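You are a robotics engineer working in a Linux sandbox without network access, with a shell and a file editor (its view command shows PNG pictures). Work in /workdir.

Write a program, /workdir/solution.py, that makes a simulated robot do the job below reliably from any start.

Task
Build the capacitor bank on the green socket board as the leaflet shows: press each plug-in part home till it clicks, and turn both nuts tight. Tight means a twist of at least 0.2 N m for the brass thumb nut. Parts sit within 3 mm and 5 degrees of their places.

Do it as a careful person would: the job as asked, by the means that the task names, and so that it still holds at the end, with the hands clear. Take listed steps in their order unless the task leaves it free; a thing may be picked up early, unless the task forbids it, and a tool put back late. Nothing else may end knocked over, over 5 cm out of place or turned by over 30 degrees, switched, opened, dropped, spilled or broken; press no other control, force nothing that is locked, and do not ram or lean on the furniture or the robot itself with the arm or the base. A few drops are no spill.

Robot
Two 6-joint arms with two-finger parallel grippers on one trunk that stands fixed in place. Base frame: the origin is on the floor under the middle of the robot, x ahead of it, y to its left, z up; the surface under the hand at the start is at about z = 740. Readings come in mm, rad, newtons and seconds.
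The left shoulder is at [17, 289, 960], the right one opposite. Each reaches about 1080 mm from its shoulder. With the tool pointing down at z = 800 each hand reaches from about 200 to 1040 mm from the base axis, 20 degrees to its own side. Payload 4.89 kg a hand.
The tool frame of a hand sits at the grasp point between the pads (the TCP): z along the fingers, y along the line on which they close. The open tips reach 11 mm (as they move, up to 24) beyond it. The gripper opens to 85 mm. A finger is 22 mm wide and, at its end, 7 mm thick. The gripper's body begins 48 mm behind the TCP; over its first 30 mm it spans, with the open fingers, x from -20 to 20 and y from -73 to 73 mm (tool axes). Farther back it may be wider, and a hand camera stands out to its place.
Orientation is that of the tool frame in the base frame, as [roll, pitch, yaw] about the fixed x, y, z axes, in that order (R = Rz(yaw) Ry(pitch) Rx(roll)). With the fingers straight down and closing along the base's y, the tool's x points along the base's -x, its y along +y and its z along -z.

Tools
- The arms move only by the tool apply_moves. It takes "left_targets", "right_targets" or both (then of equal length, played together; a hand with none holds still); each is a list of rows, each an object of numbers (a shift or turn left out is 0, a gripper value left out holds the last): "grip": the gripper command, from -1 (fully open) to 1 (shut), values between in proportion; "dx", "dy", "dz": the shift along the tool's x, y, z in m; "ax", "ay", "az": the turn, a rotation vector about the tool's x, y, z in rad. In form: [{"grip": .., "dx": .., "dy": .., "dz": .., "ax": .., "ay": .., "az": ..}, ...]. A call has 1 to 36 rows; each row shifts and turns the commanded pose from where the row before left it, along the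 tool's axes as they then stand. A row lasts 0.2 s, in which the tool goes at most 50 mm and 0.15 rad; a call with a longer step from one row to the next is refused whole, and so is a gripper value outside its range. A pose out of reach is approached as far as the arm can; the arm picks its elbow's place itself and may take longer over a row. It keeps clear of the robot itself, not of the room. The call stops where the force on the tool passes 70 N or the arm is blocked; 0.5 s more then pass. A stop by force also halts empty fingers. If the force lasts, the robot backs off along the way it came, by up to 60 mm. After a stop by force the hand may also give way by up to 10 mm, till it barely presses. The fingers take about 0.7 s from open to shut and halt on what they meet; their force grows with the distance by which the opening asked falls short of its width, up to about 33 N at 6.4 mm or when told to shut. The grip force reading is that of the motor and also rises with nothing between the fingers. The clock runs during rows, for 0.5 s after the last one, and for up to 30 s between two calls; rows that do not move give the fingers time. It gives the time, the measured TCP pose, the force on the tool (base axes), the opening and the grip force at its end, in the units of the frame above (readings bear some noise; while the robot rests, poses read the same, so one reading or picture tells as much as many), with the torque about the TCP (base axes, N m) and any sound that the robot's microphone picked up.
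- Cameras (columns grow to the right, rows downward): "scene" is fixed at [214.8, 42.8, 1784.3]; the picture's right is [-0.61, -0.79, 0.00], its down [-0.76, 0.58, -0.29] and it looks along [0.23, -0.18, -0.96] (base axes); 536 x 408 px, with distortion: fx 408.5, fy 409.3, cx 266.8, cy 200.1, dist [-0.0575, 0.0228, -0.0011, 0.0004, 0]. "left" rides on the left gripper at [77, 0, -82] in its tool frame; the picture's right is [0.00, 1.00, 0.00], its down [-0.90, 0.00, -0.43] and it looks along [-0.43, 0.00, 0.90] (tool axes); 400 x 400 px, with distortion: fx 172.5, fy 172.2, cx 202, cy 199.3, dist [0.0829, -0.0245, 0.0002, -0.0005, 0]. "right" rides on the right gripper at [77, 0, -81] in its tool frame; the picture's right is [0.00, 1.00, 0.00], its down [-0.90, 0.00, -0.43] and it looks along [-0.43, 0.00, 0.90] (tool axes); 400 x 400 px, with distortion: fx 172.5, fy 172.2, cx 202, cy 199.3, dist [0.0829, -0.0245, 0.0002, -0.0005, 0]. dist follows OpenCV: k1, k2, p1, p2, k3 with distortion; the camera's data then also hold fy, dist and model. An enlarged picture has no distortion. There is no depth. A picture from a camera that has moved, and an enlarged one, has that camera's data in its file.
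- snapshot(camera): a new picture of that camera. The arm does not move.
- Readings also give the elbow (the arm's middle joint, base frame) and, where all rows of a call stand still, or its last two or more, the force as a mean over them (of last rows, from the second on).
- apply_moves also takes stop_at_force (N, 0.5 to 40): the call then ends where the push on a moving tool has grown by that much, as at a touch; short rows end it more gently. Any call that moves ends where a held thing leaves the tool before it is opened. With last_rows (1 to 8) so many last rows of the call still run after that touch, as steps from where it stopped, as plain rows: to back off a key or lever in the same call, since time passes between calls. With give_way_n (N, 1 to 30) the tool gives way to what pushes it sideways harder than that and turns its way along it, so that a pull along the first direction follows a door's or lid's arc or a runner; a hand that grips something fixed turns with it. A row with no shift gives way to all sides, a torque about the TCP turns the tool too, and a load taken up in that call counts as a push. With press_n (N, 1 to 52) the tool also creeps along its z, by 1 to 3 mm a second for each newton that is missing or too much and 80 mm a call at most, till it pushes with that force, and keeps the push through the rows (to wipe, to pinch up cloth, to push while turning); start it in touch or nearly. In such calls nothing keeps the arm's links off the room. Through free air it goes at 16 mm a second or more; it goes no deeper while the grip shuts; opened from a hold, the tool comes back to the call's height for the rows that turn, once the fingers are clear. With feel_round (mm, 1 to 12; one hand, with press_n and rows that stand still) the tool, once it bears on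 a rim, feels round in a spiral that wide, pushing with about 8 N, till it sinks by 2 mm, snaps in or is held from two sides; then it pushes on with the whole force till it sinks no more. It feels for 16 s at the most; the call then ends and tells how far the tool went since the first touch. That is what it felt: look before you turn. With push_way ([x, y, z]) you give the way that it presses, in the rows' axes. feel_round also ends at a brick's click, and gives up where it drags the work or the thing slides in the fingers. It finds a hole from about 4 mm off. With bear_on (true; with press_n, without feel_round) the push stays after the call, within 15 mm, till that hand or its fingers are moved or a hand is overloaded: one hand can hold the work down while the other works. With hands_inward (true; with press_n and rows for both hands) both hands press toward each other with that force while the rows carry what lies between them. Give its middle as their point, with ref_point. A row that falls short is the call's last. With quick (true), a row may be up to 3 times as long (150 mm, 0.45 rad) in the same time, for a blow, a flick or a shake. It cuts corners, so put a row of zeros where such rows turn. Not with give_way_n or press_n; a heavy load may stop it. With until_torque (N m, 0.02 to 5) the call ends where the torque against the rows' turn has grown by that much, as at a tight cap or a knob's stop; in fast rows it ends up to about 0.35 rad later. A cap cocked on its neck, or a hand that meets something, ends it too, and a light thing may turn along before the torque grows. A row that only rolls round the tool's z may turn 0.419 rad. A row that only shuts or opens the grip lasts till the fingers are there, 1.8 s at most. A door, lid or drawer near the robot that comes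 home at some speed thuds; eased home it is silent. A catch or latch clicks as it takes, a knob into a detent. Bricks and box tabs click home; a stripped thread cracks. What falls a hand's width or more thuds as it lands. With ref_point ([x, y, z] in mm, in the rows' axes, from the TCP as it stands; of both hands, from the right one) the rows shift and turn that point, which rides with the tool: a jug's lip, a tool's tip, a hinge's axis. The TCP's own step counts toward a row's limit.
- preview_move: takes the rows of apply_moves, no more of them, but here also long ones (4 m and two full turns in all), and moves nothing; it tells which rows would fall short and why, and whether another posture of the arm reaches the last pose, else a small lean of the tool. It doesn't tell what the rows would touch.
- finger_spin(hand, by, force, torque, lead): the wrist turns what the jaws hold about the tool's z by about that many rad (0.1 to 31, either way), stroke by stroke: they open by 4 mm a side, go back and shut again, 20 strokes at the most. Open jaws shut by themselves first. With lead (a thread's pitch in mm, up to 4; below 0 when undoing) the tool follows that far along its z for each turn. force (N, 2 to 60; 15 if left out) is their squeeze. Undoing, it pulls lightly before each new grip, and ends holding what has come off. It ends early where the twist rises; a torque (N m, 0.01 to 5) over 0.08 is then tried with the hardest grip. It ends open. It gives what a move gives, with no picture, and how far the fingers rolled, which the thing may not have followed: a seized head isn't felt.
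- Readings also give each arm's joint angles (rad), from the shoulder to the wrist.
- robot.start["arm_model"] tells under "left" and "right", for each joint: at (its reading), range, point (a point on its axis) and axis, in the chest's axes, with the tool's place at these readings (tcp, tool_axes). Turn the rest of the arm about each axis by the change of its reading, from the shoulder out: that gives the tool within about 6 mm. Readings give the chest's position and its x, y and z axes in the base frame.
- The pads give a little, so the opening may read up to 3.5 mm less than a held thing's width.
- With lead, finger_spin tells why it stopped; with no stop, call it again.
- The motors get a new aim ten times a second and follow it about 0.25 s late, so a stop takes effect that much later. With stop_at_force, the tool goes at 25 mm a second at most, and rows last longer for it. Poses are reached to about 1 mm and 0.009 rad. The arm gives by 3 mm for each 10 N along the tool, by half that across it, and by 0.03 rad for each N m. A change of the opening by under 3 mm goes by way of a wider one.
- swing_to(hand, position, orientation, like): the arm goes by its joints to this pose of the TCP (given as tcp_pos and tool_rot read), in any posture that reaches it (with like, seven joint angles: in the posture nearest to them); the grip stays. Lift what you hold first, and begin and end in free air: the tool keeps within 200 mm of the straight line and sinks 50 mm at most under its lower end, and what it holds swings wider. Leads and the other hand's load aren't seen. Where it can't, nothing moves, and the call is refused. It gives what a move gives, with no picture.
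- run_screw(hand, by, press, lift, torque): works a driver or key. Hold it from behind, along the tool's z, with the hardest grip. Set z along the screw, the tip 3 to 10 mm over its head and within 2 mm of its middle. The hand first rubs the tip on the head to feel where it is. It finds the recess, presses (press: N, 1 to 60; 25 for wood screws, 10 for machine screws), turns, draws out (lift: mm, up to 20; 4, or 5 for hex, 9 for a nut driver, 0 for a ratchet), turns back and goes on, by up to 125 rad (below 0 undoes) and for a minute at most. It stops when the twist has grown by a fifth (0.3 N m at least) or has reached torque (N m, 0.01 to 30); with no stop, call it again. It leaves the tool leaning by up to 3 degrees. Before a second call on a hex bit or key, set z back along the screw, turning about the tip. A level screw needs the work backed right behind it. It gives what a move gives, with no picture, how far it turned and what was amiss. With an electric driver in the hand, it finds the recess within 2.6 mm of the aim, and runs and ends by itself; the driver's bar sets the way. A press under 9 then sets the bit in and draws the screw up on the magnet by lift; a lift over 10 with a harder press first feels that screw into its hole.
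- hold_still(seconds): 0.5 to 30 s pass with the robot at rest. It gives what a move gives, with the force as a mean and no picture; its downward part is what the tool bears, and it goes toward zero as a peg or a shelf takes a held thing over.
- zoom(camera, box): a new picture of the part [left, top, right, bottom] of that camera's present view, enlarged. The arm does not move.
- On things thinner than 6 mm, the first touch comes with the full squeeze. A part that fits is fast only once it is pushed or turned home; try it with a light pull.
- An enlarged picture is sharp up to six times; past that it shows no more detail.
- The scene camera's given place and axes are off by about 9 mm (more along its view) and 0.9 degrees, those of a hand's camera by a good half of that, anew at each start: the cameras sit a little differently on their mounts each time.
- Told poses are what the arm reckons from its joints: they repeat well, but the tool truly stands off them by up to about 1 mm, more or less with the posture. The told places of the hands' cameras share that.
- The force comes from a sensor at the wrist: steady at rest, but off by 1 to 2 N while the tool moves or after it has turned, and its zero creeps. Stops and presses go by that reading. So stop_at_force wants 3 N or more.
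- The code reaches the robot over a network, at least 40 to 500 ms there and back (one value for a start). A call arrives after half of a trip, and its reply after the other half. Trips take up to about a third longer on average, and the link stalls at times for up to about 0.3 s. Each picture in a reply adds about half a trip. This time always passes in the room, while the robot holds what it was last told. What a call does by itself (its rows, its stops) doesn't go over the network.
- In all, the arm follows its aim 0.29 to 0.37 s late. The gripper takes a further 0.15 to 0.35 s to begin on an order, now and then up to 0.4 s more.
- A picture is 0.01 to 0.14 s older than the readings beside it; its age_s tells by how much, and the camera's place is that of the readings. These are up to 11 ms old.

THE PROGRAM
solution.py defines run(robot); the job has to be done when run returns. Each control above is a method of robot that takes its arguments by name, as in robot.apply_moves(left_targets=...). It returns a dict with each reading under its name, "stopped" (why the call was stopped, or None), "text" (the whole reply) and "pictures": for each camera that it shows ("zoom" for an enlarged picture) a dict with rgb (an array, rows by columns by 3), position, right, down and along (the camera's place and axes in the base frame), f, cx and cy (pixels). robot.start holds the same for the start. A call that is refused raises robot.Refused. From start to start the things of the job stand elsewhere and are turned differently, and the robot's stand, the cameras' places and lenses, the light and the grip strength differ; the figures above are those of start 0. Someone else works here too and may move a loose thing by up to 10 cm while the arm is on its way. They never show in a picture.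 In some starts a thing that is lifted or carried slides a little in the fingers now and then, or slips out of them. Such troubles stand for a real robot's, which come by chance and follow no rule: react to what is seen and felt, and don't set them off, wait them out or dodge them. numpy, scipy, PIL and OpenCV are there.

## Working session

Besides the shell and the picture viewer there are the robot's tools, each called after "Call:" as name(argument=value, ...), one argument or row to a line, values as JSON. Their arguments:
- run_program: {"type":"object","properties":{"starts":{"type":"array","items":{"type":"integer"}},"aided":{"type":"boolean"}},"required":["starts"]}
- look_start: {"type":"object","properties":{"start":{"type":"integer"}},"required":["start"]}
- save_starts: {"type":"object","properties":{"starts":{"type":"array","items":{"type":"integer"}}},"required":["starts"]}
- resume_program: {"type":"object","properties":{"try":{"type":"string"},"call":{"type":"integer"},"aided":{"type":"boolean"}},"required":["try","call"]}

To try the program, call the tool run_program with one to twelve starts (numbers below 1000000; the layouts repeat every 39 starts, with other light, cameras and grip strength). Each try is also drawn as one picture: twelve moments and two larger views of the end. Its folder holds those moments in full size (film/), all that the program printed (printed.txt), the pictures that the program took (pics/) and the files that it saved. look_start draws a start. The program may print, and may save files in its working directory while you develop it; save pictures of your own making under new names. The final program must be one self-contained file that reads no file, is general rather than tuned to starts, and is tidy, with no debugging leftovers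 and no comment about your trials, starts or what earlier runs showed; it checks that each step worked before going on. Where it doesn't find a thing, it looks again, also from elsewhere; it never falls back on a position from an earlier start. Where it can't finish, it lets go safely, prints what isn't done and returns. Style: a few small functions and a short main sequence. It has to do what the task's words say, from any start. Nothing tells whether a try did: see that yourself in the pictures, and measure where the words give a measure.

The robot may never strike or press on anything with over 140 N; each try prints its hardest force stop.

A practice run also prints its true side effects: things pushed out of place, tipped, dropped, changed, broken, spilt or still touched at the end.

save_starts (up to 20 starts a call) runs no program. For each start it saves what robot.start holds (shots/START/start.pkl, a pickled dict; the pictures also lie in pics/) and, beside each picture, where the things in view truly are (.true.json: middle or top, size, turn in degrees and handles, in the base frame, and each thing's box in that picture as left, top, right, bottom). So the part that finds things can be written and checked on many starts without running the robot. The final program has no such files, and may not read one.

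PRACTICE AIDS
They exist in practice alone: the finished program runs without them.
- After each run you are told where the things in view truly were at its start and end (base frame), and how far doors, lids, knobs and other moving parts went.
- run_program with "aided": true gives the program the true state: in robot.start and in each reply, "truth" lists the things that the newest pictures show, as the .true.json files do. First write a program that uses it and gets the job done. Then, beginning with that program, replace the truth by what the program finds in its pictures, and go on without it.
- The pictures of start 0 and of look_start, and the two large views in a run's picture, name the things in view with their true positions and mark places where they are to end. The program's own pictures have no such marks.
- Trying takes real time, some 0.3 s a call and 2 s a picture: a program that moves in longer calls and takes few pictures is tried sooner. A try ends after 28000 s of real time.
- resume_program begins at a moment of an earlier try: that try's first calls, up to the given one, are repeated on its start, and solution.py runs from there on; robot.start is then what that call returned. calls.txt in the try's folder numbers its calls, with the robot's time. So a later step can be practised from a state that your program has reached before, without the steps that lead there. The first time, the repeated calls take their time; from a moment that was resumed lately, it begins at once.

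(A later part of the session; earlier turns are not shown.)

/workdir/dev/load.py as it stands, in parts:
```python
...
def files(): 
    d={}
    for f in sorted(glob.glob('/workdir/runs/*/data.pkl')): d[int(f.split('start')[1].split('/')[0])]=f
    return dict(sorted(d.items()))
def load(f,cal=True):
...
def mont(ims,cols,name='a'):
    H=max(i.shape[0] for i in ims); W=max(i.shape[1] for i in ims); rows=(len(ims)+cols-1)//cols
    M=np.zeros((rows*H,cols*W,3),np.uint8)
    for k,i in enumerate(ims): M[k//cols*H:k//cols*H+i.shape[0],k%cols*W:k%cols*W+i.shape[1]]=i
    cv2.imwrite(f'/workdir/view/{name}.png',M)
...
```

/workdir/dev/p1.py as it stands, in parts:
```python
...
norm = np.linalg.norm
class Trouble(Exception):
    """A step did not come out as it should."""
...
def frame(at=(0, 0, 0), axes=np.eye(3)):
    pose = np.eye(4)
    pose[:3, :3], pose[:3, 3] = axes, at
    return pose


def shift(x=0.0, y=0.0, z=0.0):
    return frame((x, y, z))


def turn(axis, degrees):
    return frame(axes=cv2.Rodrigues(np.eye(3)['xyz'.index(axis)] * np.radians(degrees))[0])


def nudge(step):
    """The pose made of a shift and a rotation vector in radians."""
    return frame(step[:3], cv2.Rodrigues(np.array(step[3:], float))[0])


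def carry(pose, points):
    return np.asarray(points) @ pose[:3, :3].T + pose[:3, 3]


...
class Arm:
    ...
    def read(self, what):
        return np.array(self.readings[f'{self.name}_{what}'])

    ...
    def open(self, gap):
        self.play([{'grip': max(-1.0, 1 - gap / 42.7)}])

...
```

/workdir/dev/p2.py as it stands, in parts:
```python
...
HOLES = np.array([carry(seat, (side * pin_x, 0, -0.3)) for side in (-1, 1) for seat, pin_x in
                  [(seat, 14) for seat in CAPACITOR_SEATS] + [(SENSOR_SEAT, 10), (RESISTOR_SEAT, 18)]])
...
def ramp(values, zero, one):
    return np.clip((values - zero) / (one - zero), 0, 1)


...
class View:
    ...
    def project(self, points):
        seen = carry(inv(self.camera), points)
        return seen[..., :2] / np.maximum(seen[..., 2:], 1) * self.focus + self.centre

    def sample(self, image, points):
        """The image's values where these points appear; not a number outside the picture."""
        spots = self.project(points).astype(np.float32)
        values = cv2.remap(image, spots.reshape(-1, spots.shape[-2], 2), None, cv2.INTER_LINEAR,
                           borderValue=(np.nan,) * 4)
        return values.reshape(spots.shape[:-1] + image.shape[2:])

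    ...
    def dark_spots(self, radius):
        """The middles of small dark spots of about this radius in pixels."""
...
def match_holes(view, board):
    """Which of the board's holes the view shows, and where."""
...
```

```bash
cd /workdir; cat dev/p2.py
```

```text
# ---------------------------------------------------------------- shapes

class Prism:
    """A convex profile drawn out along z and put in place, with points along its edges."""

    def __init__(self, profile, low, high, place=np.eye(4), spacing=3.0):
        up = np.array([0.0, 0, 1])
        ring = np.c_[profile, np.zeros(len(profile))]
        ahead = np.roll(ring, -1, axis=0)
        sides = np.cross(ahead - ring, up) / norm(ahead - ring, axis=1, keepdims=True)
        self.vertices = carry(place, np.r_[ring + low * up, ring + high * up])
        self.normals = np.r_[sides, [up, -up]] @ place[:3, :3].T
        self.reaches = (self.vertices @ self.normals.T).max(0)
        rows = []
        for a, b, side, before in zip(ring, ahead, sides, np.roll(sides, 1, axis=0)):
            for start, end, other in ((a + low * up, b + low * up, -up), (a + high * up, b + high * up, up),
                                      (a + low * up, a + high * up, before)):
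                count = max(1, round(norm(end - start) / spacing))
                rows += [(start + (end - start) * (i + 0.5) / count, (end - start) / norm(end - start), other, side)
                         for i in range(count)]
        self.edges = np.array(rows) @ place[:3, :3].T   # point, direction and the two faces' normals
        self.edges[:, 0] += place[:3, 3]

    def distance(self, points):
        """How far points lie outside at least; below zero inside."""
        return (points @ self.normals.T - self.reaches).max(-1)


def block(low, high, place=np.eye(4), spacing=3.0):
    return Prism(corners(low[:2], high[:2])[[0, 2, 3, 1]], low[2], high[2], place, spacing)


def rod(radius, low, high, place=np.eye(4), facets=24):
    angles = np.arange(facets) * 2 * np.pi / facets
    return Prism(radius * np.c_[np.cos(angles), np.sin(angles)], low, high, place)


def lettering(lines, half_thickness):
    """Points on both broad faces of a part, and how much ink its label has at each."""
    half, top = max(line[1] for line in lines) + 1, max(line[3] for line in lines) + 1
    low = min(line[2] for line in lines) - 1
    x, z = np.meshgrid(np.arange(-half, half, 0.5), np.arange(low, top, 0.5))
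    ink = np.zeros(x.shape, np.float32)
    for text, half_width, foot, head in lines:
        paper = cv2.putText(np.zeros((90, 700), np.uint8), text, (10, 70), cv2.FONT_HERSHEY_SIMPLEX, 2, 255, 7)
        left, upper, width, height = cv2.boundingRect(paper)
        spots = np.dstack([left + (x / half_width + 1) * width / 2, upper + (head - z) / (head - foot) * height])
        ink += cv2.remap(cv2.GaussianBlur(paper, (0, 0), 4), spots.astype(np.float32), None, cv2.INTER_LINEAR)
    front = np.c_[x.ravel(), np.full(x.size, -half_thickness), z.ravel()]
    return (front, front * (-1, -1, 1)), ink.ravel()


class Kind:
    """A sort of part. Its frame sits in the middle of its underside: x along its width, z up."""

    def __init__(self, name, colour, bodies, bores=(), pin_x=None, label=None):
        self.name, self.colour, self.bodies, self.label = name, colour, bodies, label
        self.pins = [rod(1.5, -8, 0, shift(x), 12) for x in ((-pin_x, pin_x) if pin_x else ())]
        self.vertices = np.concatenate([body.vertices for body in bodies])
        self.tips = np.concatenate([solid.vertices for solid in bodies + self.pins])
        self.middle = (self.vertices.min(0) + self.vertices.max(0)) / 2
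        self.size = np.ptp(self.vertices, axis=0)
        edges = np.concatenate([body.edges for body in bodies])
        for own, other in ((2, 3), (3, 2)):
            edges = edges[self.distance(edges[:, 0] + 0.6 * edges[:, own] - 0.3 * edges[:, other]) > 0]
        rims = [bore.edges[np.abs((bore.edges[:, 2] * bore.edges[:, 3]).sum(1)) < 0.1] for bore in bores]
        self.edges = np.concatenate([edges] + [rim[:, [0, 1, 2, 2]] for rim in rims])
        self.sharp = np.arange(len(self.edges)) >= len(edges)
        self.sharp[:len(edges)] = (edges[:, 2] * edges[:, 3]).sum(1) < 0.5

    def distance(self, points):
        return np.min([body.distance(points) for body in self.bodies], axis=0)

    def centre(self, pose):
        return carry(pose, self.middle)

    def spun(self, pose, rotation):
        """The pose turned about the part's own middle."""
        return pose @ frame(self.middle) @ rotation @ frame(-self.middle)

    def resting(self, rotation, x, y):
        """The part turned so, with its middle at x, y and its lowest point on the table."""
        middle = carry(rotation, self.middle)
        return shift(x - middle[0], y - middle[1], TABLE - carry(rotation, self.tips)[:, 2].min()) @ rotation


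ACROSS = shift(z=19) @ turn('x', 90)
CAPACITOR = Kind('capacitor', 'yellow', [block((-21, -10, 0), (21, 10, 32))], pin_x=14,
                 label=lettering([('0.33 uF', 13.2, 18.5, 24), ('1200 V', 12, 10, 15.5)], 10))
SENSOR = Kind('sensor', 'blue', [block((-17, -8, 0), (17, 8, 16.5)), rod(15, -8, 8, ACROSS)],
              bores=[rod(5, -8, 8, ACROSS, 12)], pin_x=10)
RESISTOR = Kind('resistor', 'white', [block((-24, -7, 0), (24, 7, 18))], pin_x=18)
BAR = Kind('clamp bar', 'red', [block((-114, -11, 0), (114, 11, 10), spacing=5)],
           bores=[rod(3.65, 0, 10, shift(x), 12) for x in (-102, 102)])
NUT = Kind('thumb nut', 'brass', [rod(13, 6, 18), rod(9, 0, 6)], bores=[rod(3, 0, 18, facets=12)])

# The board's frame sits in its middle at the height of the sockets' tops, y along the capacitors' row.
CAPACITOR_SEATS = [shift(20, y) for y in (70, 42, 14, -14, -42, -70)]
SENSOR_SEAT = shift(-38, 52) @ turn('z', 90)
RESISTOR_SEAT = shift(-38, -52) @ turn('z', 90)
BAR_SEAT = shift(20, 0, 33) @ turn('z', 90)
NUT_SEATS = [shift(20, y, 43) for y in (102, -102)]
HOLES = np.array([carry(seat, (side * pin_x, 0, -0.3)) for side in (-1, 1) for seat, pin_x in
                  [(seat, 14) for seat in CAPACITOR_SEATS] + [(SENSOR_SEAT, 10), (RESISTOR_SEAT, 18)]])


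# ---------------------------------------------------------------- pictures

def ramp(values, zero, one):
    return np.clip((values - zero) / (one - zero), 0, 1)


COLOURS = {   # from how much redder and yellower than the table a pixel is, and how much brighter
    'yellow': lambda red, yellow, bright: ramp(yellow, 0.35, 0.65) * ramp(red, 0.5, 0.35),
    'brass': lambda red, yellow, bright: ramp(yellow + ramp(bright, 0, 0.3) * 0.2, 0.2, 0.45) * ramp(red, 0.55, 0.4),
    'blue': lambda red, yellow, bright: ramp(-red, 0.1, 0.25) * ramp(-yellow, 0.15, 0.35),
    'red': lambda red, yellow, bright: ramp(red, 0.55, 0.8) * ramp(yellow, 0.5, 0.3),
    'green': lambda red, yellow, bright: ramp(-red, 0.1, 0.25) * ramp(yellow, -0.2, -0.1),
    'pink': lambda red, yellow, bright: ramp(red, 0.1, 0.2) * ramp(red, 0.7, 0.6) * ramp(yellow, 0.05, -0.05),
    'white': lambda red, yellow, bright: (ramp(-yellow - red, 0.02, 0.07) * ramp(np.hypot(red, yellow), 0.3, 0.2)
                                          * ramp(bright, -0.5, 0)),
    'table': lambda red, yellow, bright: ramp(np.hypot(red, yellow * 0.6), 0.16, 0.1) * ramp(bright, -1.5, -1.2),
    'marked': lambda red, yellow, bright: ramp(np.hypot(red, yellow), 0.03, 0.07),
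}


class View:
    """A picture from a hand camera, with the pose that the hand had."""

    def __init__(self, arm, picture):
        self.arm, self.told = arm, arm.told
        self.focus, self.centre = picture['f'], (picture['cx'], picture['cy'])
        self.rgb = cv2.GaussianBlur(picture['rgb'].astype(np.float32), (0, 0), 0.7)
        logs = np.log(cv2.GaussianBlur(self.rgb, (0, 0), 0.8) + 8)
        self.tints = np.dstack([logs[..., 0] - logs[..., 1], logs[..., 1] - logs[..., 2],
                                logs[..., 1] - np.percentile(logs[..., 1], 65)]).astype(np.float32)
        self.masks = {}

    @property
    def camera(self):
        return frame(self.arm.offset) @ self.told @ self.arm.mount

    def project(self, points):
        seen = carry(inv(self.camera), points)
        return seen[..., :2] / np.maximum(seen[..., 2:], 1) * self.focus + self.centre

    def sample(self, image, points):
        """The image's values where these points appear; not a number outside the picture."""
        spots = self.project(points).astype(np.float32)
        values = cv2.remap(image, spots.reshape(-1, spots.shape[-2], 2), None, cv2.INTER_LINEAR,
                           borderValue=(np.nan,) * 4)
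        return values.reshape(spots.shape[:-1] + image.shape[2:])

    def mask(self, colour):
        if colour not in self.masks:
            tints = self.tints - np.r_[self.arm.table_tint, 0].astype(np.float32)
            self.masks[colour] = COLOURS[colour](*tints.transpose(2, 0, 1)).astype(np.float32)
        return self.masks[colour]

    def pixel(self, point):
        """The size of a pixel at this point."""
        return carry(inv(self.camera), point)[2] / self.focus

    def dark_spots(self, radius):
        """The middles of small dark spots of about this radius in pixels."""
        grey = self.rgb.max(axis=2)
        disc = cv2.getStructuringElement(cv2.MORPH_ELLIPSE, (int(radius * 5) | 1,) * 2)
        depth = 1 - grey / np.maximum(cv2.morphologyEx(grey, cv2.MORPH_CLOSE, disc), 30)
        labels, count = ndimage.label(depth > 0.4)
        areas = np.bincount(labels.ravel()) / (np.pi * radius ** 2)
        wanted = [i for i in range(1, count + 1) if 0.2 < areas[i] < 4]
        return np.reshape(ndimage.center_of_mass(depth - 0.35, labels, wanted), (-1, 2))[:, ::-1]


class Plan:
    """How much of a colour the views show over a stretch of the table, seen from above."""
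    CELL = 2.0

    def __init__(self, views, colour, low, high, z, hidden=None):
        self.low = np.array(low[:2], float)
        x, y = np.meshgrid(*(np.arange(a, b, self.CELL) for a, b in zip(low[:2], high[:2])), indexing='ij')
        self.points = np.dstack([x, y, np.full(x.shape, z)])
        layers = np.array([view.sample(view.mask(colour), self.points) for view in views])
        if hidden:
            layers[np.array([hidden(view.camera[:3, 3], self.points) for view in views])] = np.nan
        self.values = (np.nansum(layers, 0) / np.maximum(np.isfinite(layers).sum(0), 1)).astype(np.float32)

    def match(self, outline, yaws, margin=6):
        """For each cell, how well the outline fits there with a free margin round it, and at which yaw."""
        half = int((norm(outline[:, :2], axis=1).max() + margin) / self.CELL) + 2
        disc = cv2.getStructuringElement(cv2.MORPH_ELLIPSE, (2 * int(margin / self.CELL) + 1,) * 2)
        scores = []
        for yaw in yaws:
            hull = cv2.convexHull(((carry(turn('z', yaw), outline)[:, 1::-1] / self.CELL + half) * 16).astype(np.int32))
            inner = cv2.fillConvexPoly(np.zeros((2 * half + 1,) * 2, np.float32), hull, 1, shift=4)
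            ring = cv2.dilate(inner, disc) - inner
            scores.append(cv2.filter2D(self.values, -1, inner / inner.sum() - 0.6 * ring / ring.sum(),
                                       borderType=cv2.BORDER_CONSTANT))
        return np.max(scores, axis=0), np.array(yaws)[np.argmax(scores, axis=0)]

    def best(self, half_x, half_y, yaws, margin):
        """The pose and the score of the rectangle that fits best."""
        scores, turns = self.match(corners((-half_x, -half_y, 0), (half_x, half_y, 0)), yaws, margin)
        cell = np.unravel_index(scores.argmax(), scores.shape)
        return frame(self.points[cell]) @ turn('z', turns[cell]), scores[cell]


# ---------------------------------------------------------------- fitting parts to pictures

def visible_edges(kind, pose, view):
    """Points on the edges that the view shows, the way across each, its weight, and whether it is outline."""
    points, along, one, other = kind.edges.transpose(1, 0, 2)
    rays = carry(inv(pose), view.camera[:3, 3]) - points
    rays /= norm(rays, axis=1, keepdims=True)
    facing = ((one * rays).sum(1) > 0) * 1 + ((other * rays).sum(1) > 0)
    shown = (facing == 1) | ((facing == 2) & kind.sharp)
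    if len(kind.bodies) > 1:
        shown &= kind.distance(points + rays * np.array([2, 5, 9, 15])[:, None, None]).min(0) > -0.3
    across = np.cross(along, rays)
    weights = norm(across, axis=1) + 1e-9
    across *= (np.where((across * (one + other)).sum(1) < 0, -1, 1) / weights)[:, None]
    return carry(pose, points[shown]), across[shown] @ pose[:3, :3].T, weights[shown], facing[shown] == 1


def edge_strength(view, colour, points, across, outline, offsets, half):
    """How strong an edge of a thing of this colour each point has, at each offset across it."""
    inner, outer = (points[:, None] + across[:, None] * (offsets + side * half)[:, None] for side in (-1, 1))
    strength = norm(view.sample(view.rgb, inner) - view.sample(view.rgb, outer), axis=2) / 30
    if colour not in (None, 'white'):
        within, beyond = (view.sample(view.mask(colour), line) for line in (inner, outer))
        strength *= np.where(outline[:, None], ramp(within, 0, 0.6) * (1 - 0.5 * ramp(beyond, 0.7, 1)),
                             ramp(np.maximum(within, beyond), 0, 0.6))
    return strength


def refine(kind, pose, views, play=(10, 10, 6, 20, 20, 20), axes=np.eye(4), reaches=(7, 7, 5, 5, 3, 3, 2, 1.3, 1.3)):
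    """Moves the pose till the part's edges lie on those in the views; play tells how free it is along the axes."""
    stiffness = np.diag(1 / np.r_[play[:3], np.radians(play[3:])] ** 2)
    gone = np.zeros(6)
    for reach in reaches:
        pivot = frame(kind.centre(pose), axes[:3, :3])
        slopes, misses, trusts = [], [], []
        for view in views:
            points, across, weights, outline = visible_edges(kind, pose, view)
            pixel = view.pixel(pivot[:3, 3])
            offsets = np.linspace(-1, 1, 25) * max(reach, 2 * pixel)
            strength = np.nan_to_num(edge_strength(view, kind.colour, points, across, outline, offsets,
                                                   max(1.3 * pixel, reach / 8)))
            best = (np.sqrt(strength) * np.exp(-0.35 * np.linspace(-1, 1, 25) ** 2)).argmax(1)
            local = across @ pivot[:3, :3]
            slopes.append(np.c_[local, np.cross(carry(inv(pivot), points), local)])
            misses.append(offsets[best])
            trusts.append(weights * ramp(strength[np.arange(len(best)), best], 0.25, 1.2))
        slopes, misses, trusts = (np.concatenate(parts) for parts in (slopes, misses, trusts))
        step = np.zeros(6)
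        for scale in (reach, reach / 3, reach / 4):
            weighted = slopes.T * trusts / (1 + ((misses - slopes @ step) / scale) ** 2) / 4
            step = np.linalg.solve(weighted @ slopes + stiffness, weighted @ misses - stiffness @ gone)
        gone += step
        pose = pivot @ nudge(step) @ inv(pivot) @ pose
    return pose


def agreement(kind, pose, views):
    """From 0 to 1, how well the part's edges and colour show in the views at this pose."""
    edges, fills = [], []
    for view in views:
        points, across, weights, outline = visible_edges(kind, pose, view)
        pixel = view.pixel(kind.centre(pose))
        offsets = np.array([-1, 0, 1]) * (0.2 + 0.5 * pixel)
        strength = edge_strength(view, kind.colour, points, across, outline, offsets, 1.3 * pixel).max(1)
        seen = np.isfinite(strength)
        if seen.mean() > 0.6:
            edges.append(np.average(ramp(strength[seen], 0.2, 0.9), weights=weights[seen]))
            inside = kind.centre(pose) + (points - kind.centre(pose)) * np.array([0.5, 0.65, 0.8])[:, None, None]
            fills.append(np.nanmean(view.sample(view.mask(kind.colour), inside)))
    full = 0.35 if kind.colour == 'white' else 0.9
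    return np.mean(edges) * ramp(np.mean(fills), 0, full) if edges else 0.0


def pin_evidence(kind, pose, views):
    """How clearly the pins and the label show where this pose has them."""
    evidence = 0.0
    for view in views:
        eye = carry(inv(pose), view.camera[:3, 3])
        for pin in kind.pins:
            points = pin.vertices.mean(0) + np.outer((-2.5, -1, 0.5, 2), (0, 0, 1))
            rays = (eye - points) / norm(eye - points, axis=1, keepdims=True)
            free = kind.distance(points + rays * np.arange(2, 40, 3)[:, None, None]).min(0) > 0.5
            across = np.cross((0, 0, 1), rays)
            across = across / norm(across, axis=1, keepdims=True) @ pose[:3, :3].T
            strength = np.nan_to_num(edge_strength(view, None, carry(pose, points), across, None,
                                                   np.linspace(-2.5, 2.5, 11), 0.8))
            both_sides = np.minimum(strength[:, :5].max(1), strength[:, 6:].max(1))
            evidence += np.mean(free * (ramp(both_sides, 0.3, 1.2) - 0.35)) / 2
        if kind.label and abs(eye[1]) > 0.4 * norm(eye):
            faces, ink = kind.label
            shade = view.sample(view.rgb, carry(pose, faces[int(eye[1] > 0)]))[:, 0]
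            if np.isfinite(shade).all() and shade.std() > 0:
                evidence += np.corrcoef(-shade, ink)[0, 1] - 0.2
    return evidence / len(views)


def merit(kind, pose, views):
    """Ranks the poses of a part: they must match the views and must not reach into the table."""
    sunk = TABLE - carry(pose, kind.tips)[:, 2].min()
    return (agreement(kind, pose, views) + 0.25 * pin_evidence(kind, pose, views) + 0.02 * pose[2, 2]
            - 0.03 * max(sunk - 2, 0))


def flips(kind, pose):
    return [pose, kind.spun(pose, turn('y', 180))] if kind.pins and len(kind.bodies) == 1 else [pose]


def find_parts(kind, views, low, high, hidden=None, most=12):
    """The parts of this kind on a stretch of the table, as (agreement, pose), the best first."""
    plan = Plan(views, kind.colour, low, high, TABLE + 16, hidden)
    tilts = [turn('x', a) for a in ((0, 90) if kind is BAR else (0, 55, 90, 125, 180))]
    tilts += [] if kind in (BAR, NUT) else [turn('y', 90)]
    yaws = np.arange(0, 180, 3) if kind is BAR else np.arange(0, 360, 15)
    matches = [plan.match(carry(tilt, kind.vertices - kind.middle), yaws) for tilt in tilts]
    overall = np.max([scores for scores, _ in matches], axis=0)
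    peaks = np.argwhere((overall == ndimage.maximum_filter(overall, 9)) & (overall > 0.3))
    found = []
    for i, j in sorted(peaks, key=lambda cell: -overall[tuple(cell)])[:most]:
        near = [view for view in views if np.isfinite(view.sample(view.rgb, plan.points[i, j][None])).all()]
        window = np.s_[max(i - 3, 0):i + 4, max(j - 3, 0):j + 4]
        poses = []
        for tilt, (scores, turns) in zip(tilts, matches):
            cell = np.unravel_index(scores[window].argmax(), scores[window].shape)
            for flip in (0,) if kind is BAR else (0, 180):
                seed = kind.resting(turn('z', turns[window][cell] + flip) @ tilt, *plan.points[window][cell][:2])
                poses += flips(kind, refine(kind, seed, near))
        pose = max(poses, key=lambda pose: merit(kind, pose, near))
        found.append((agreement(kind, pose, near), pose))
    distinct = []
    for score, pose in sorted(found, key=lambda item: -item[0]):
        if all(kind.distance(carry(inv(other), kind.centre(pose))) > 3 for _, other in distinct):
            distinct.append((score, pose))
    return distinct


# ---------------------------------------------------------------- the board and the cameras

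def match_holes(view, board):
    """Which of the board's holes the view shows, and where."""
    pixel = view.pixel(board[:3, 3])
    expected, spots = view.project(carry(board, HOLES)), view.dark_spots(1.7 / pixel)
    basis = np.c_[expected, np.ones(len(HOLES))]
    slides = (spots[:, None] - expected).reshape(-1, 2)
    best = np.zeros(0, int), np.zeros((0, 2))
    for slide in slides[norm(slides, axis=1) * pixel < 30]:
        moved = expected + slide
        for tolerance in (8, 5, 3):
            gaps = norm(moved[:, None] - spots, axis=2) * pixel
            which = np.flatnonzero(gaps.min(1) < tolerance)
            where = spots[gaps.argmin(1)[which]]
            moved = basis @ np.linalg.lstsq(basis[which], where, rcond=None)[0]
        if len(which) > max(len(best[0]), 12):
            best = which, where
    return best


def calibrate(arms, views, board):
    """Fits the board's pose, both cameras' mounts and the offset between the arms to the holes seen."""
    mounts = [arm.mount for arm in arms]
    spread = np.r_[50, 50, 1, 5, ([7] * 3 + [0.012] * 3) * 2, [0.7] * 3]

    def adopt(values):
        for arm, mount, change in zip(arms, mounts, (values[4:10], values[10:16])):
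            arm.mount, arm.offset = mount @ nudge(change), values[16:] * arm.side / 2
        return frame(values[:3]) @ board @ turn('z', values[3])

    def misses(values):
        holes = carry(adopt(values), HOLES)
        return np.concatenate([(view.project(holes[which]) - spots).ravel() * view.pixel(board[:3, 3]) / 0.7
                               for view, (which, spots) in zip(views, sightings)] + [values / spread])

    sightings = [match_holes(view, board) for view in views]
    fit = least_squares(misses, np.zeros(len(spread)), x_scale=spread, loss='soft_l1')
    useful = [view.arm for view, (which, _) in zip(views, sightings) if len(which)]
    if min(map(useful.count, arms)) < 4 or np.abs(fit.x / spread).max() > 5 or np.median(np.abs(fit.fun)) > 0.5:
        adopt(np.zeros(len(spread)))
        raise Trouble('the holes of the board do not show clearly')
    return adopt(fit.x)


def learn_table_tint(arm, views):
    """Notes the colour that the table in front of the robot has in this arm's camera."""
    x, y = np.meshgrid(np.arange(320, 560, 4), np.arange(-50, 250, 4) * arm.side)
    points = np.dstack([x, y, np.full(x.shape, TABLE)])
    tints = np.concatenate([view.sample(view.tints, points) for view in views if view.arm is arm])
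    arm.table_tint = np.nanmedian(tints, axis=(0, 1))[:2]
```

```bash
cd /workdir; cat dev/c1.py; echo ------; cat dev/load.py; echo -----; cat dev/t1.py; echo ----; cat dev/t2.py
```

```text
import pickle
LOG=[]; VS=[]
TRUTH={}
class Spy:
    def __init__(s,r): s.r=r; s.start=r.start; s.truth=None
    def zoom(s,**k):
        r=s.r.zoom(**k); s.truth=r.get('truth'); s.pic=r['pictures']['zoom']; return r
    def __getattr__(s,n): return getattr(s.r,n)
def run(robot):
    spy=Spy(robot); rd=dict(robot.start)
    arms=[Arm(spy,n,rd) for n in('left','right')]
    def look(a,pts,tag,**k):
        v=a.look(pts); VS.append(v); LOG.append(dict(arm=a.name,told=a.told,pic=dict(spy.pic),tag=tag,truth=spy.truth,**k))
        tr=spy.truth['things'] if isinstance(spy.truth,dict) else spy.truth
        for t in tr or []: TRUTH[(t['name'],tuple(t['centre']))]=t
        return v
    def go(a,p):
        r=a.move(p)
        if r['stopped']: print('STOP',a.name,r['stopped'])
    def eye(a,at,yaw=0,tilt=0):
        R=turn('z',yaw)@DOWN@turn('y',tilt)
        return frame(np.array(at)-R[:3,:3]@a.mount[:3,3],R[:3,:3])
    def park(a): go(a,shift(450,a.side*400,1000)@DOWN)
    for x in (770,455):
        for a in arms:
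            go(a,eye(a,(x-30,a.side*265,TABLE+420)))
            for y in (115,390):
                look(a,corners((x-190,a.side*y-175,TABLE),(x+190,a.side*y+175,TABLE)),'survey')
            if x==770: look(a,corners((700,-300,TABLE),(900,300,TABLE+265)),'wide')
    for a in arms: learn_table_tint(a,VS)
    b=Plan(VS,'green',(300,-400),(900,400),TABLE+10).best(60,120,np.arange(-30,31,2),10)[0][:3,3]; b[2]=SOCKET_TOP
    box=b+corners((-48,-82,0),(45,82,0))
    for a,o in (arms,arms[::-1]):
        park(o)
        for off,yaw,tilt in (((-70,0,300),0,0),((-30,a.side*70,210),0,0),((0,-90,215),85,0),((0,90,215),-85,0),((0,a.side*170,190),-a.side*90,-35)):
            go(a,eye(a,b+off,yaw,tilt)); look(a,box,'board')
    park(arms[1])
    parts=[t for t in TRUTH.values() if any(w in t['name'] for w in('capacitor','sensor','resistor','nut','clamp bar'))]
    parts.sort(key=lambda t:-t['centre'][1])
    cur=None
    for i,t in enumerate(parts):
        c=np.array(t['centre']); a=arms[int(c[1]<b[1])]; c[2]=TABLE+12
        if cur is not None and cur is not a: park(cur)
        cur=a; r=135 if 'bar' in t['name'] else 90
        for off in ((-10,0,225),(-60,a.side*120,215)):
            go(a,eye(a,c+off)); look(a,c+corners((-r,-r,0),(r,r,0)),'part',part=t,index=i)
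    pickle.dump(dict(log=LOG,truth=list(TRUTH.values()),start={k:v for k,v in robot.start.items() if k!='truth'}),open('data.pkl','wb'))
    print(len(parts),'parts')
------
import sys,pickle,glob,time,warnings
for p in ('p1','p2','p3'):
    try: exec(compile(open(f'/workdir/dev/{p}.py').read(),p,'exec'))
    except FileNotFoundError: pass
np.set_printoptions(precision=2,suppress=True,linewidth=170)
def files(): 
    d={}
    for f in sorted(glob.glob('/workdir/runs/*/data.pkl')): d[int(f.split('start')[1].split('/')[0])]=f
    return dict(sorted(d.items()))
def load(f,cal=True):
    D=pickle.load(open(f,'rb')); arms={n:Arm(None,n,D['start']) for n in('left','right')}
    for e in D['log']:
        v=View(arms[e['arm']],e['pic']); v.told=e['told']; e['view']=v
    D['arms']=list(arms.values()); D['V']=lambda tag:[e['view'] for e in D['log'] if e['tag']==tag]
    for a in D['arms']: learn_table_tint(a,D['V']('survey'))
    if cal:
        b,s=Plan(D['V']('survey'),'green',(300,-400),(900,400),TABLE+10).best(60,120,np.arange(-30,31,2),10)
        D['rough']=(b,s); D['board']=calibrate(D['arms'],D['V']('board'),at_height(b,SOCKET_TOP))
    return D
def overlay(view,items,size=None,centre=None,scale=3):
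    im=view.rgb.clip(0,255).astype(np.uint8)[:,:,::-1]
    o=np.zeros(2)
    if size:
        c=view.project(centre); h=size/2/view.pixel(centre); o=c-h; scale=scale*100/(2*h); n=int(2*h*scale+.5)
    else: n=400*scale
    im=cv2.warpAffine(im,np.array([[scale,0,-o[0]*scale],[0,scale,-o[1]*scale]]),(n,n),flags=cv2.INTER_CUBIC)
    for kind,pose in items:
        p,a,w,ol=visible_edges(kind,pose,view)
        for u,k in zip((view.project(p)-o)*scale,ol): cv2.circle(im,tuple(np.clip(u,-999,9999).round().astype(int)),1,(255,0,255) if k else (255,255,0),-1)
        for pin in kind.pins:
            u=(view.project(carry(pose,pin.vertices.mean(0)-[0,0,4]))-o)*scale; cv2.circle(im,tuple(np.clip(u,-999,9999).round().astype(int)),3,(0,0,255),1)
    return im
def mont(ims,cols,name='a'):
    H=max(i.shape[0] for i in ims); W=max(i.shape[1] for i in ims); rows=(len(ims)+cols-1)//cols
    M=np.zeros((rows*H,cols*W,3),np.uint8)
    for k,i in enumerate(ims): M[k//cols*H:k//cols*H+i.shape[0],k%cols*W:k%cols*W+i.shape[1]]=i
    cv2.imwrite(f'/workdir/view/{name}.png',M)
KN={'yellow tank capacitor':CAPACITOR,'blue current sensor':SENSOR,'white bleeder resistor':RESISTOR,'red clamp bar':BAR,'brass thumb nut':NUT}
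-----
exec(open('/workdir/dev/load.py').read())
for s,f in files().items():
    t=time.time(); D=load(f); b=D['board']
    print(s,'rough',D['rough'][0][:2,3],'%.2f'%D['rough'][1],'board',b[:3,3],'%.2f'%np.degrees(np.arctan2(b[1,0],b[0,0])),sum([len(match_holes(v,b)[0]) for v in D['V']('board')]),'off',D['arms'][0].offset*2,D['arms'][0].mount[:3,3],D['arms'][1].mount[:3,3],
      'res %.2f'%np.sqrt(np.mean(np.concatenate([((v.project(carry(b,HOLES)[w])-sp)*v.pixel(b[:3,3])).ravel()**2 for v in D['V']('board') for w,sp in [match_holes(v,b)]]))))
----
exec(open('/workdir/dev/load.py').read())
sel=sys.argv[1:] 
ims={k:[] for k in KN.values()}; st={k:[] for k in KN.values()}
for s,f in files().items():
    D=load(f); P=[e for e in D['log'] if e['tag']=='part']
    for e,e2 in zip(P[::2],P[1::2]):
        t=e['part']; kind=KN[t['name']]
        if sel and kind.name.split()[-1] not in sel: continue
        c=np.array(t['centre']); V=[e['view'],e2['view']]; t0=time.time(); r=140 if kind is BAR else 60
        F=find_parts(kind,V,c-r,c+r,most=4); dt=time.time()-t0
        if not F: print(s,kind.name,c,'NONE'); continue
        cen=lambda p: carry(p,(kind.tips.min(0)+kind.tips.max(0))/2)
        sc,p=min(F,key=lambda x:norm(cen(x[1])-c)); err=cen(p)-c; tilt=np.degrees(np.arccos(np.clip(p[2,2],-1,1)))
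        alt=kind.spun(p,turn('y',180)); ev=pin_evidence(kind,p,V); ev2=pin_evidence(kind,refine(kind,alt,V),V)
        st[kind].append(np.r_[err,tilt-t['tilt'],sc,ev-ev2,dt])
        bad=norm(err)>1.6 or abs(tilt-t['tilt'])>3 or sc<.6 or (kind.pins and ev-ev2<.25)
        if bad:
            print(s,kind.name,c,'err',err,'tilt %.0f/%d score %.2f ev %.2f %.2f'%(tilt,t['tilt'],sc,ev,ev2),[round(x[0],2) for x in F])
            for v in V: ims[kind].append(cv2.putText(overlay(v,[(kind,p)],2*r*.8 if kind is not BAR else 260,c,2.4),f'{s}',(3,14),0,.5,(0,0,255),1))
for k,v in st.items():
    if v: v=np.array(v); print(k.name,len(v),'mean',np.median(v,0),'std',v.std(0),'min',v.min(0))
A=sum(ims.values(),[])
if A: mont(A[:48],8)
```

```bash
cd /workdir; cat > dev/t3.py <<'E'
exec(open('/workdir/dev/load.py').read())
F=files(); ims=[]
for s in (0,13):
    D=load(F[s],cal=False)
    for v in D['V']('wide')+D['V']('survey')[:4]: ims.append(v.rgb.clip(0,255).astype(np.uint8)[:,:,::-1])
    print([t for t in D['truth'] if 'leaflet' in t['name']])
mont(ims,4)
E
python dev/t3.py
```

```text
[{'name': 'leaflet', 'centre': [854.0, -128.0, 873.0], 'size': [420.0, 193.0, 265.0], 'yaw': -92.0, 'tilt': 0, 'foot_top_z': [740.0, 1005.0]}]
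[{'name': 'leaflet', 'centre': [866.0, 50.0, 873.0], 'size': [420.0, 193.0, 265.0], 'yaw': -93.0, 'tilt': 0, 'foot_top_z': [740.0, 1005.0]}]
```

View /workdir/view/a.png

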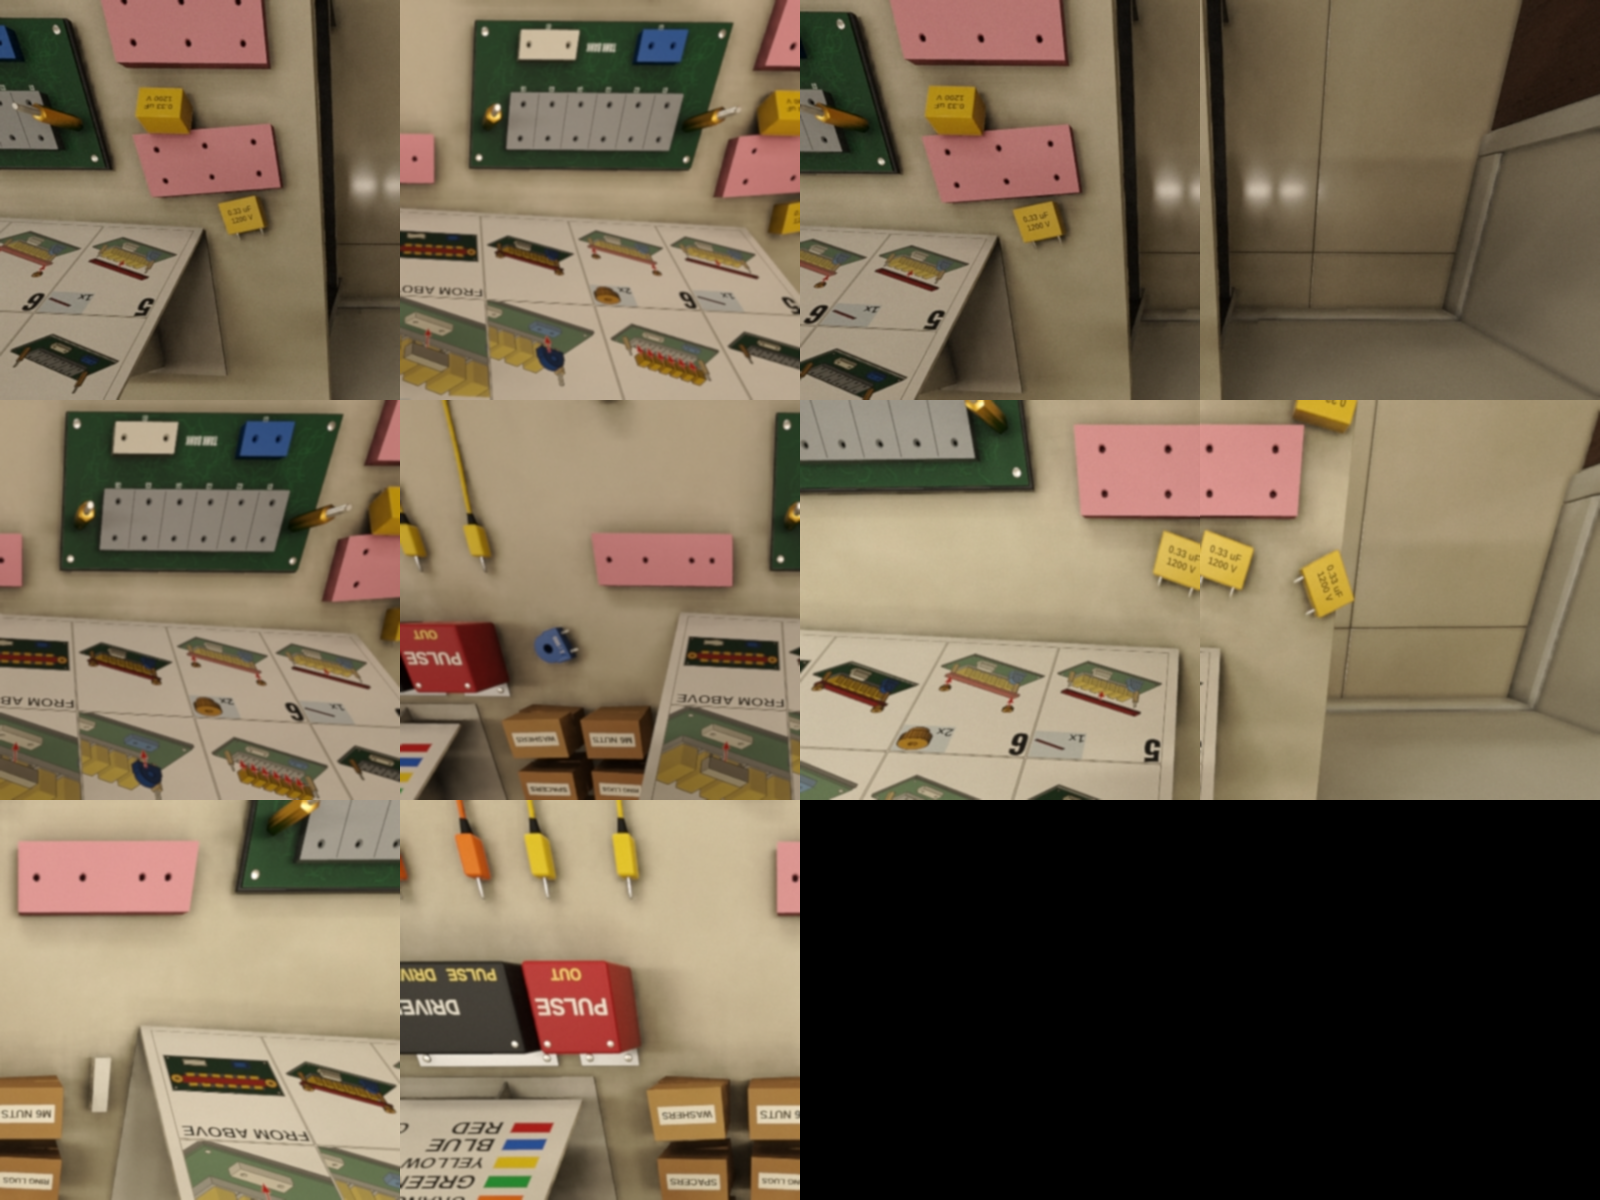

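```bash
cd /workdir; cat > dev/t3.py <<'E'
exec(open('/workdir/dev/load.py').read())
F=files(); ims=[]; ALL={}
for s in F:
    D=load(F[s]); ALL[s]=D
    L=[t for t in D['truth'] if 'leaflet' in t['name']]
    if not L: print(s,'no truth'); continue
    t=L[0]; P=shift(t['centre'][0],t['centre'][1],740)@turn('z',t['yaw']+90)@shift(-96.5)@turn('y',27)
    print(s,(P[:3,3]-D['board'][:3,3]).round(1),t['yaw']+90,len(D['V']('wide')))
    u,w=np.meshgrid(np.arange(230,-230,-1.),np.arange(200,-15,-1.))
    pts=carry(P,np.dstack([u*0,u,w]))
    V=D['V']('wide')+D['V']('survey')[:4]
    if len(ims)<12:
      for a in D['arms']:
        with warnings.catch_warnings():
            warnings.simplefilter('ignore'); im=np.nan_to_num(np.nanmean([v.sample(v.rgb,pts) for v in V if v.arm is a],0))
        ims.append(im.clip(0,255).astype(np.uint8)[:,:,::-1])
mont(ims,4)
E
python dev/t3.py
```

```text
0 [108.1  -4.6 -21.6] -2.0 2
5 [145.7   1.6 -21.8] -2.0 2
6 [169.9 -24.  -21.9] 1.0 2
7 [158.8  45.7 -21.8] 0.0 2
8 [154.9 -21.  -22.1] 3.0 0
10 [135.8 -10.6 -22.2] 0.0 2
12 [159.6  30.2 -22.3] 0.0 2
13 [169.7  25.3 -22.2] -3.0 0
14 [170.2  32.6 -22.4] -4.0 2
15 [156.9 -29.5 -21.6] 3.0 2
17 [173.7  67.1 -21.8] 2.0 2
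18 [162.5  32.8 -21.8] -5.0 2
23 [168.8  80.1 -21.6] 0.0 2
24 [151.7   1.8 -22.1] 3.0 2
29 [173.8  78.9 -22.3] -1.0 2
30 [161.6 -17.1 -22. ] 5.0 0
36 [151.9 -17.5 -21.9] -2.0 2
```

View /workdir/view/a.png

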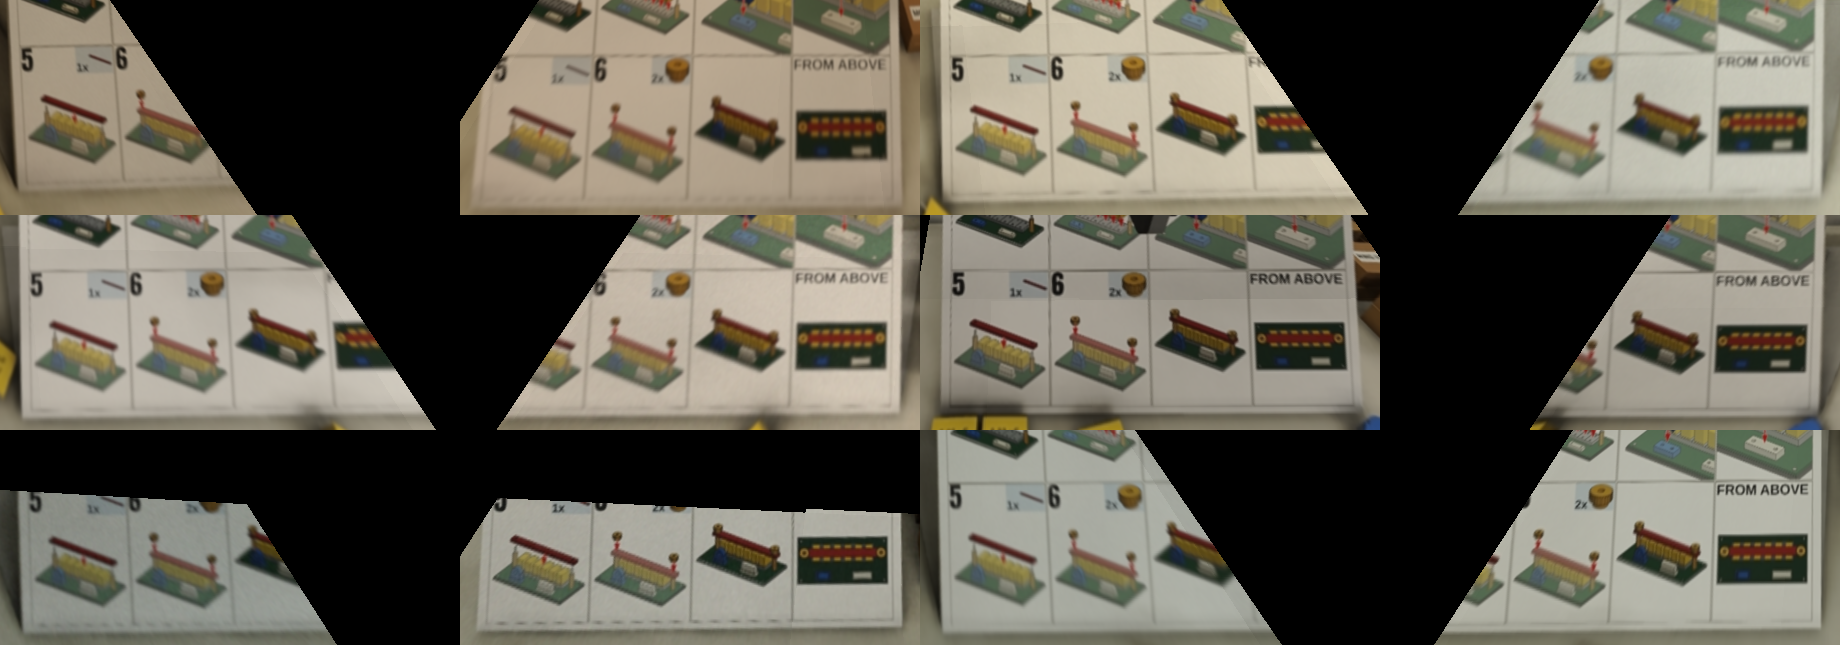

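```bash
cd /workdir; python - <<'E'
import re
s=open('dev/p2.py').read()
a=s.index('def match_holes'); b=s.index('def learn_table_tint')
new='''def match_holes(view, board, doubt):
    """Which of the board's holes the view shows, and where; they may lie off by the doubt."""
    pixel = view.pixel(board[:3, 3])
    expected, spots = view.project(carry(board, HOLES)), view.dark_spots(1.7 / pixel)
    basis = np.c_[expected, np.ones(len(HOLES))]
    slides = (spots[:, None] - expected).reshape(-1, 2)
    best, most = (np.zeros(0, int), np.zeros((0, 2))), 10
    for slide in slides[norm(slides, axis=1) * pixel < doubt]:
        moved = expected + slide
        for tolerance in (8, 5, 3, 2):
            gaps = norm(moved[:, None] - spots, axis=2) * pixel
            which = np.flatnonzero(gaps.min(1) < min(tolerance, doubt))
            where = spots[gaps.argmin(1)[which]]
            if len(which) > 5:
                moved = basis @ np.linalg.lstsq(basis[which], where, rcond=None)[0]
        worth = ramp(gaps.min(1), 3, 0).sum()
        if worth > most:
            best, most = (which, where), worth
    return best


def calibrate(arms, views, board):
    """Fits the board's pose, both cameras' mounts and the offset between the arms to the holes seen."""
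    mounts = [arm.mount for arm in arms]
    spread = np.r_[50, 50, 1, 5, ([7] * 3 + [0.012] * 3) * 2, [0.7] * 3]

    def adopt(values):
        for arm, mount, change in zip(arms, mounts, (values[4:10], values[10:16])):
            arm.mount, arm.offset = mount @ nudge(change), values[16:] * arm.side / 2
        return frame(values[:3]) @ board @ turn('z', values[3])

    def misses(values):
        holes = carry(adopt(values), HOLES)
        return np.concatenate([(view.project(holes[which]) - spots).ravel() * view.pixel(board[:3, 3]) / 0.7
                               for view, (which, spots) in zip(views, sightings)] + [values / spread])

    values = np.zeros(len(spread))
    for doubt in (30, 5, 2):
        sightings = [match_holes(view, adopt(values), doubt) for view in views]
        values = least_squares(misses, values, x_scale=spread, loss='soft_l1').x
    useful = [view.arm for view, (which, _) in zip(views, sightings) if len(which)]
    if min(map(useful.count, arms)) < 4 or np.abs(values / spread).max() > 5 or misses(values).std() > 0.7:
        adopt(np.zeros(len(spread)))
        raise Trouble('the holes of the board do not show clearly')
    return adopt(values)


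'''
s=s[:a]+new+s[b:]
open('dev/p2.py','w').write(s)
t=open('dev/t1.py').read().replace('match_holes(v,b)','match_holes(v,b,2)')
open('dev/t1.py','w').write(t)
E
python dev/t1.py
```

```text
0 rough [ 644. -116.] 0.53 board [ 649.91 -120.05  762.11] -0.07 160 off [-1.64 -0.28 -0.18] [ 76.35   4.48 -74.02] [ 75.79  -1.17 -81.35] res 0.14
5 rough [652.  26.] 0.47 board [649.83  29.76 761.84] 0.03 160 off [-0.31  0.    0.15] [ 79.45  -0.05 -83.07] [ 80.31  -1.44 -82.59] res 0.13
6 rough [650.  30.] 0.51 board [649.6   30.28 761.9 ] 0.06 160 off [-0.64 -0.85  1.13] [ 72.93  -1.5  -80.73] [ 83.36  -4.23 -88.45] res 0.13
7 rough [700.  86.] 0.49 board [699.7   80.32 761.84] 0.16 158 off [ 0.33 -0.41  0.09] [ 73.33  -3.32 -69.22] [ 81.51  -1.69 -73.91] res 0.11
8 rough [702. -70.] 0.51 board [699.72 -70.09 762.1 ] -0.10 160 off [0.1  0.67 0.5 ] [ 74.27  -0.62 -80.34] [ 77.41   3.39 -91.03] res 0.15
10 rough [598. -18.] 0.50 board [599.71 -20.42 762.21] 0.02 160 off [-0.38  0.71 -0.24] [ 75.4    2.18 -81.49] [ 76.53   4.38 -77.4 ] res 0.12
12 rough [652. -72.] 0.52 board [649.88 -69.24 762.29] 0.01 160 off [-0.81 -0.12 -0.12] [ 80.54   3.17 -77.1 ] [ 77.8   -0.72 -84.03] res 0.11
13 rough [598.  30.] 0.57 board [599.91  29.73 762.16] -0.10 160 off [-0.22  0.35 -0.11] [ 75.87   1.95 -79.76] [ 78.32   1.   -77.78] res 0.10
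14 rough [650. -68.] 0.48 board [650.57 -69.85 762.39] 0.12 160 off [-0.8   0.17 -0.25] [ 81.86  -9.82 -91.68] [ 78.21   0.93 -75.31] res 0.17
15 rough [652.  34.] 0.53 board [649.77  29.4  761.6 ] 0.06 160 off [-0.06 -0.64 -0.29] [ 77.52   0.22 -83.38] [ 75.79  -0.52 -80.79] res 0.12
17 rough [600. -70.] 0.49 board [599.9  -70.51 761.84] -0.02 160 off [-0.34 -0.02  0.03] [ 80.02  -3.26 -79.4 ] [ 79.73   0.92 -77.65] res 0.10
18 rough [650.  36.] 0.45 board [650.37  29.64 761.84] 0.10 160 off [ 0.4  -0.8  -0.19] [ 82.94  -1.82 -92.56] [ 75.03   3.69 -91.66] res 0.11
23 rough [606. -70.] 0.45 board [599.68 -70.06 761.64] 0.02 160 off [-0.03 -0.32  0.01] [ 79.4   -3.39 -73.42] [ 82.57   1.22 -90.57] res 0.11
24 rough [698.  32.] 0.53 board [699.98  30.13 762.1 ] -0.17 160 off [0.58 0.8  0.26] [ 79.55   0.45 -83.69] [ 75.02  -1.16 -83.12] res 0.16
29 rough [598. -24.] 0.51 board [599.76 -20.2  762.33] -0.12 160 off [ 0.54  0.12 -1.22] [ 75.41  -1.93 -82.66] [ 72.95   3.02 -80.72] res 0.09
30 rough [600. -24.] 0.47 board [599.31 -20.31 761.97] 0.10 160 off [ 0.38  0.47 -0.18] [ 78.15  -0.39 -70.  ] [ 80.92  -4.54 -83.01] res 0.19
36 rough [654. -20.] 0.49 board [649.7  -20.16 761.9 ] 0.07 160 off [-0.86 -0.58 -0.35] [ 80.23  -2.58 -89.75] [ 80.82  -4.47 -91.26] res 0.12
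```

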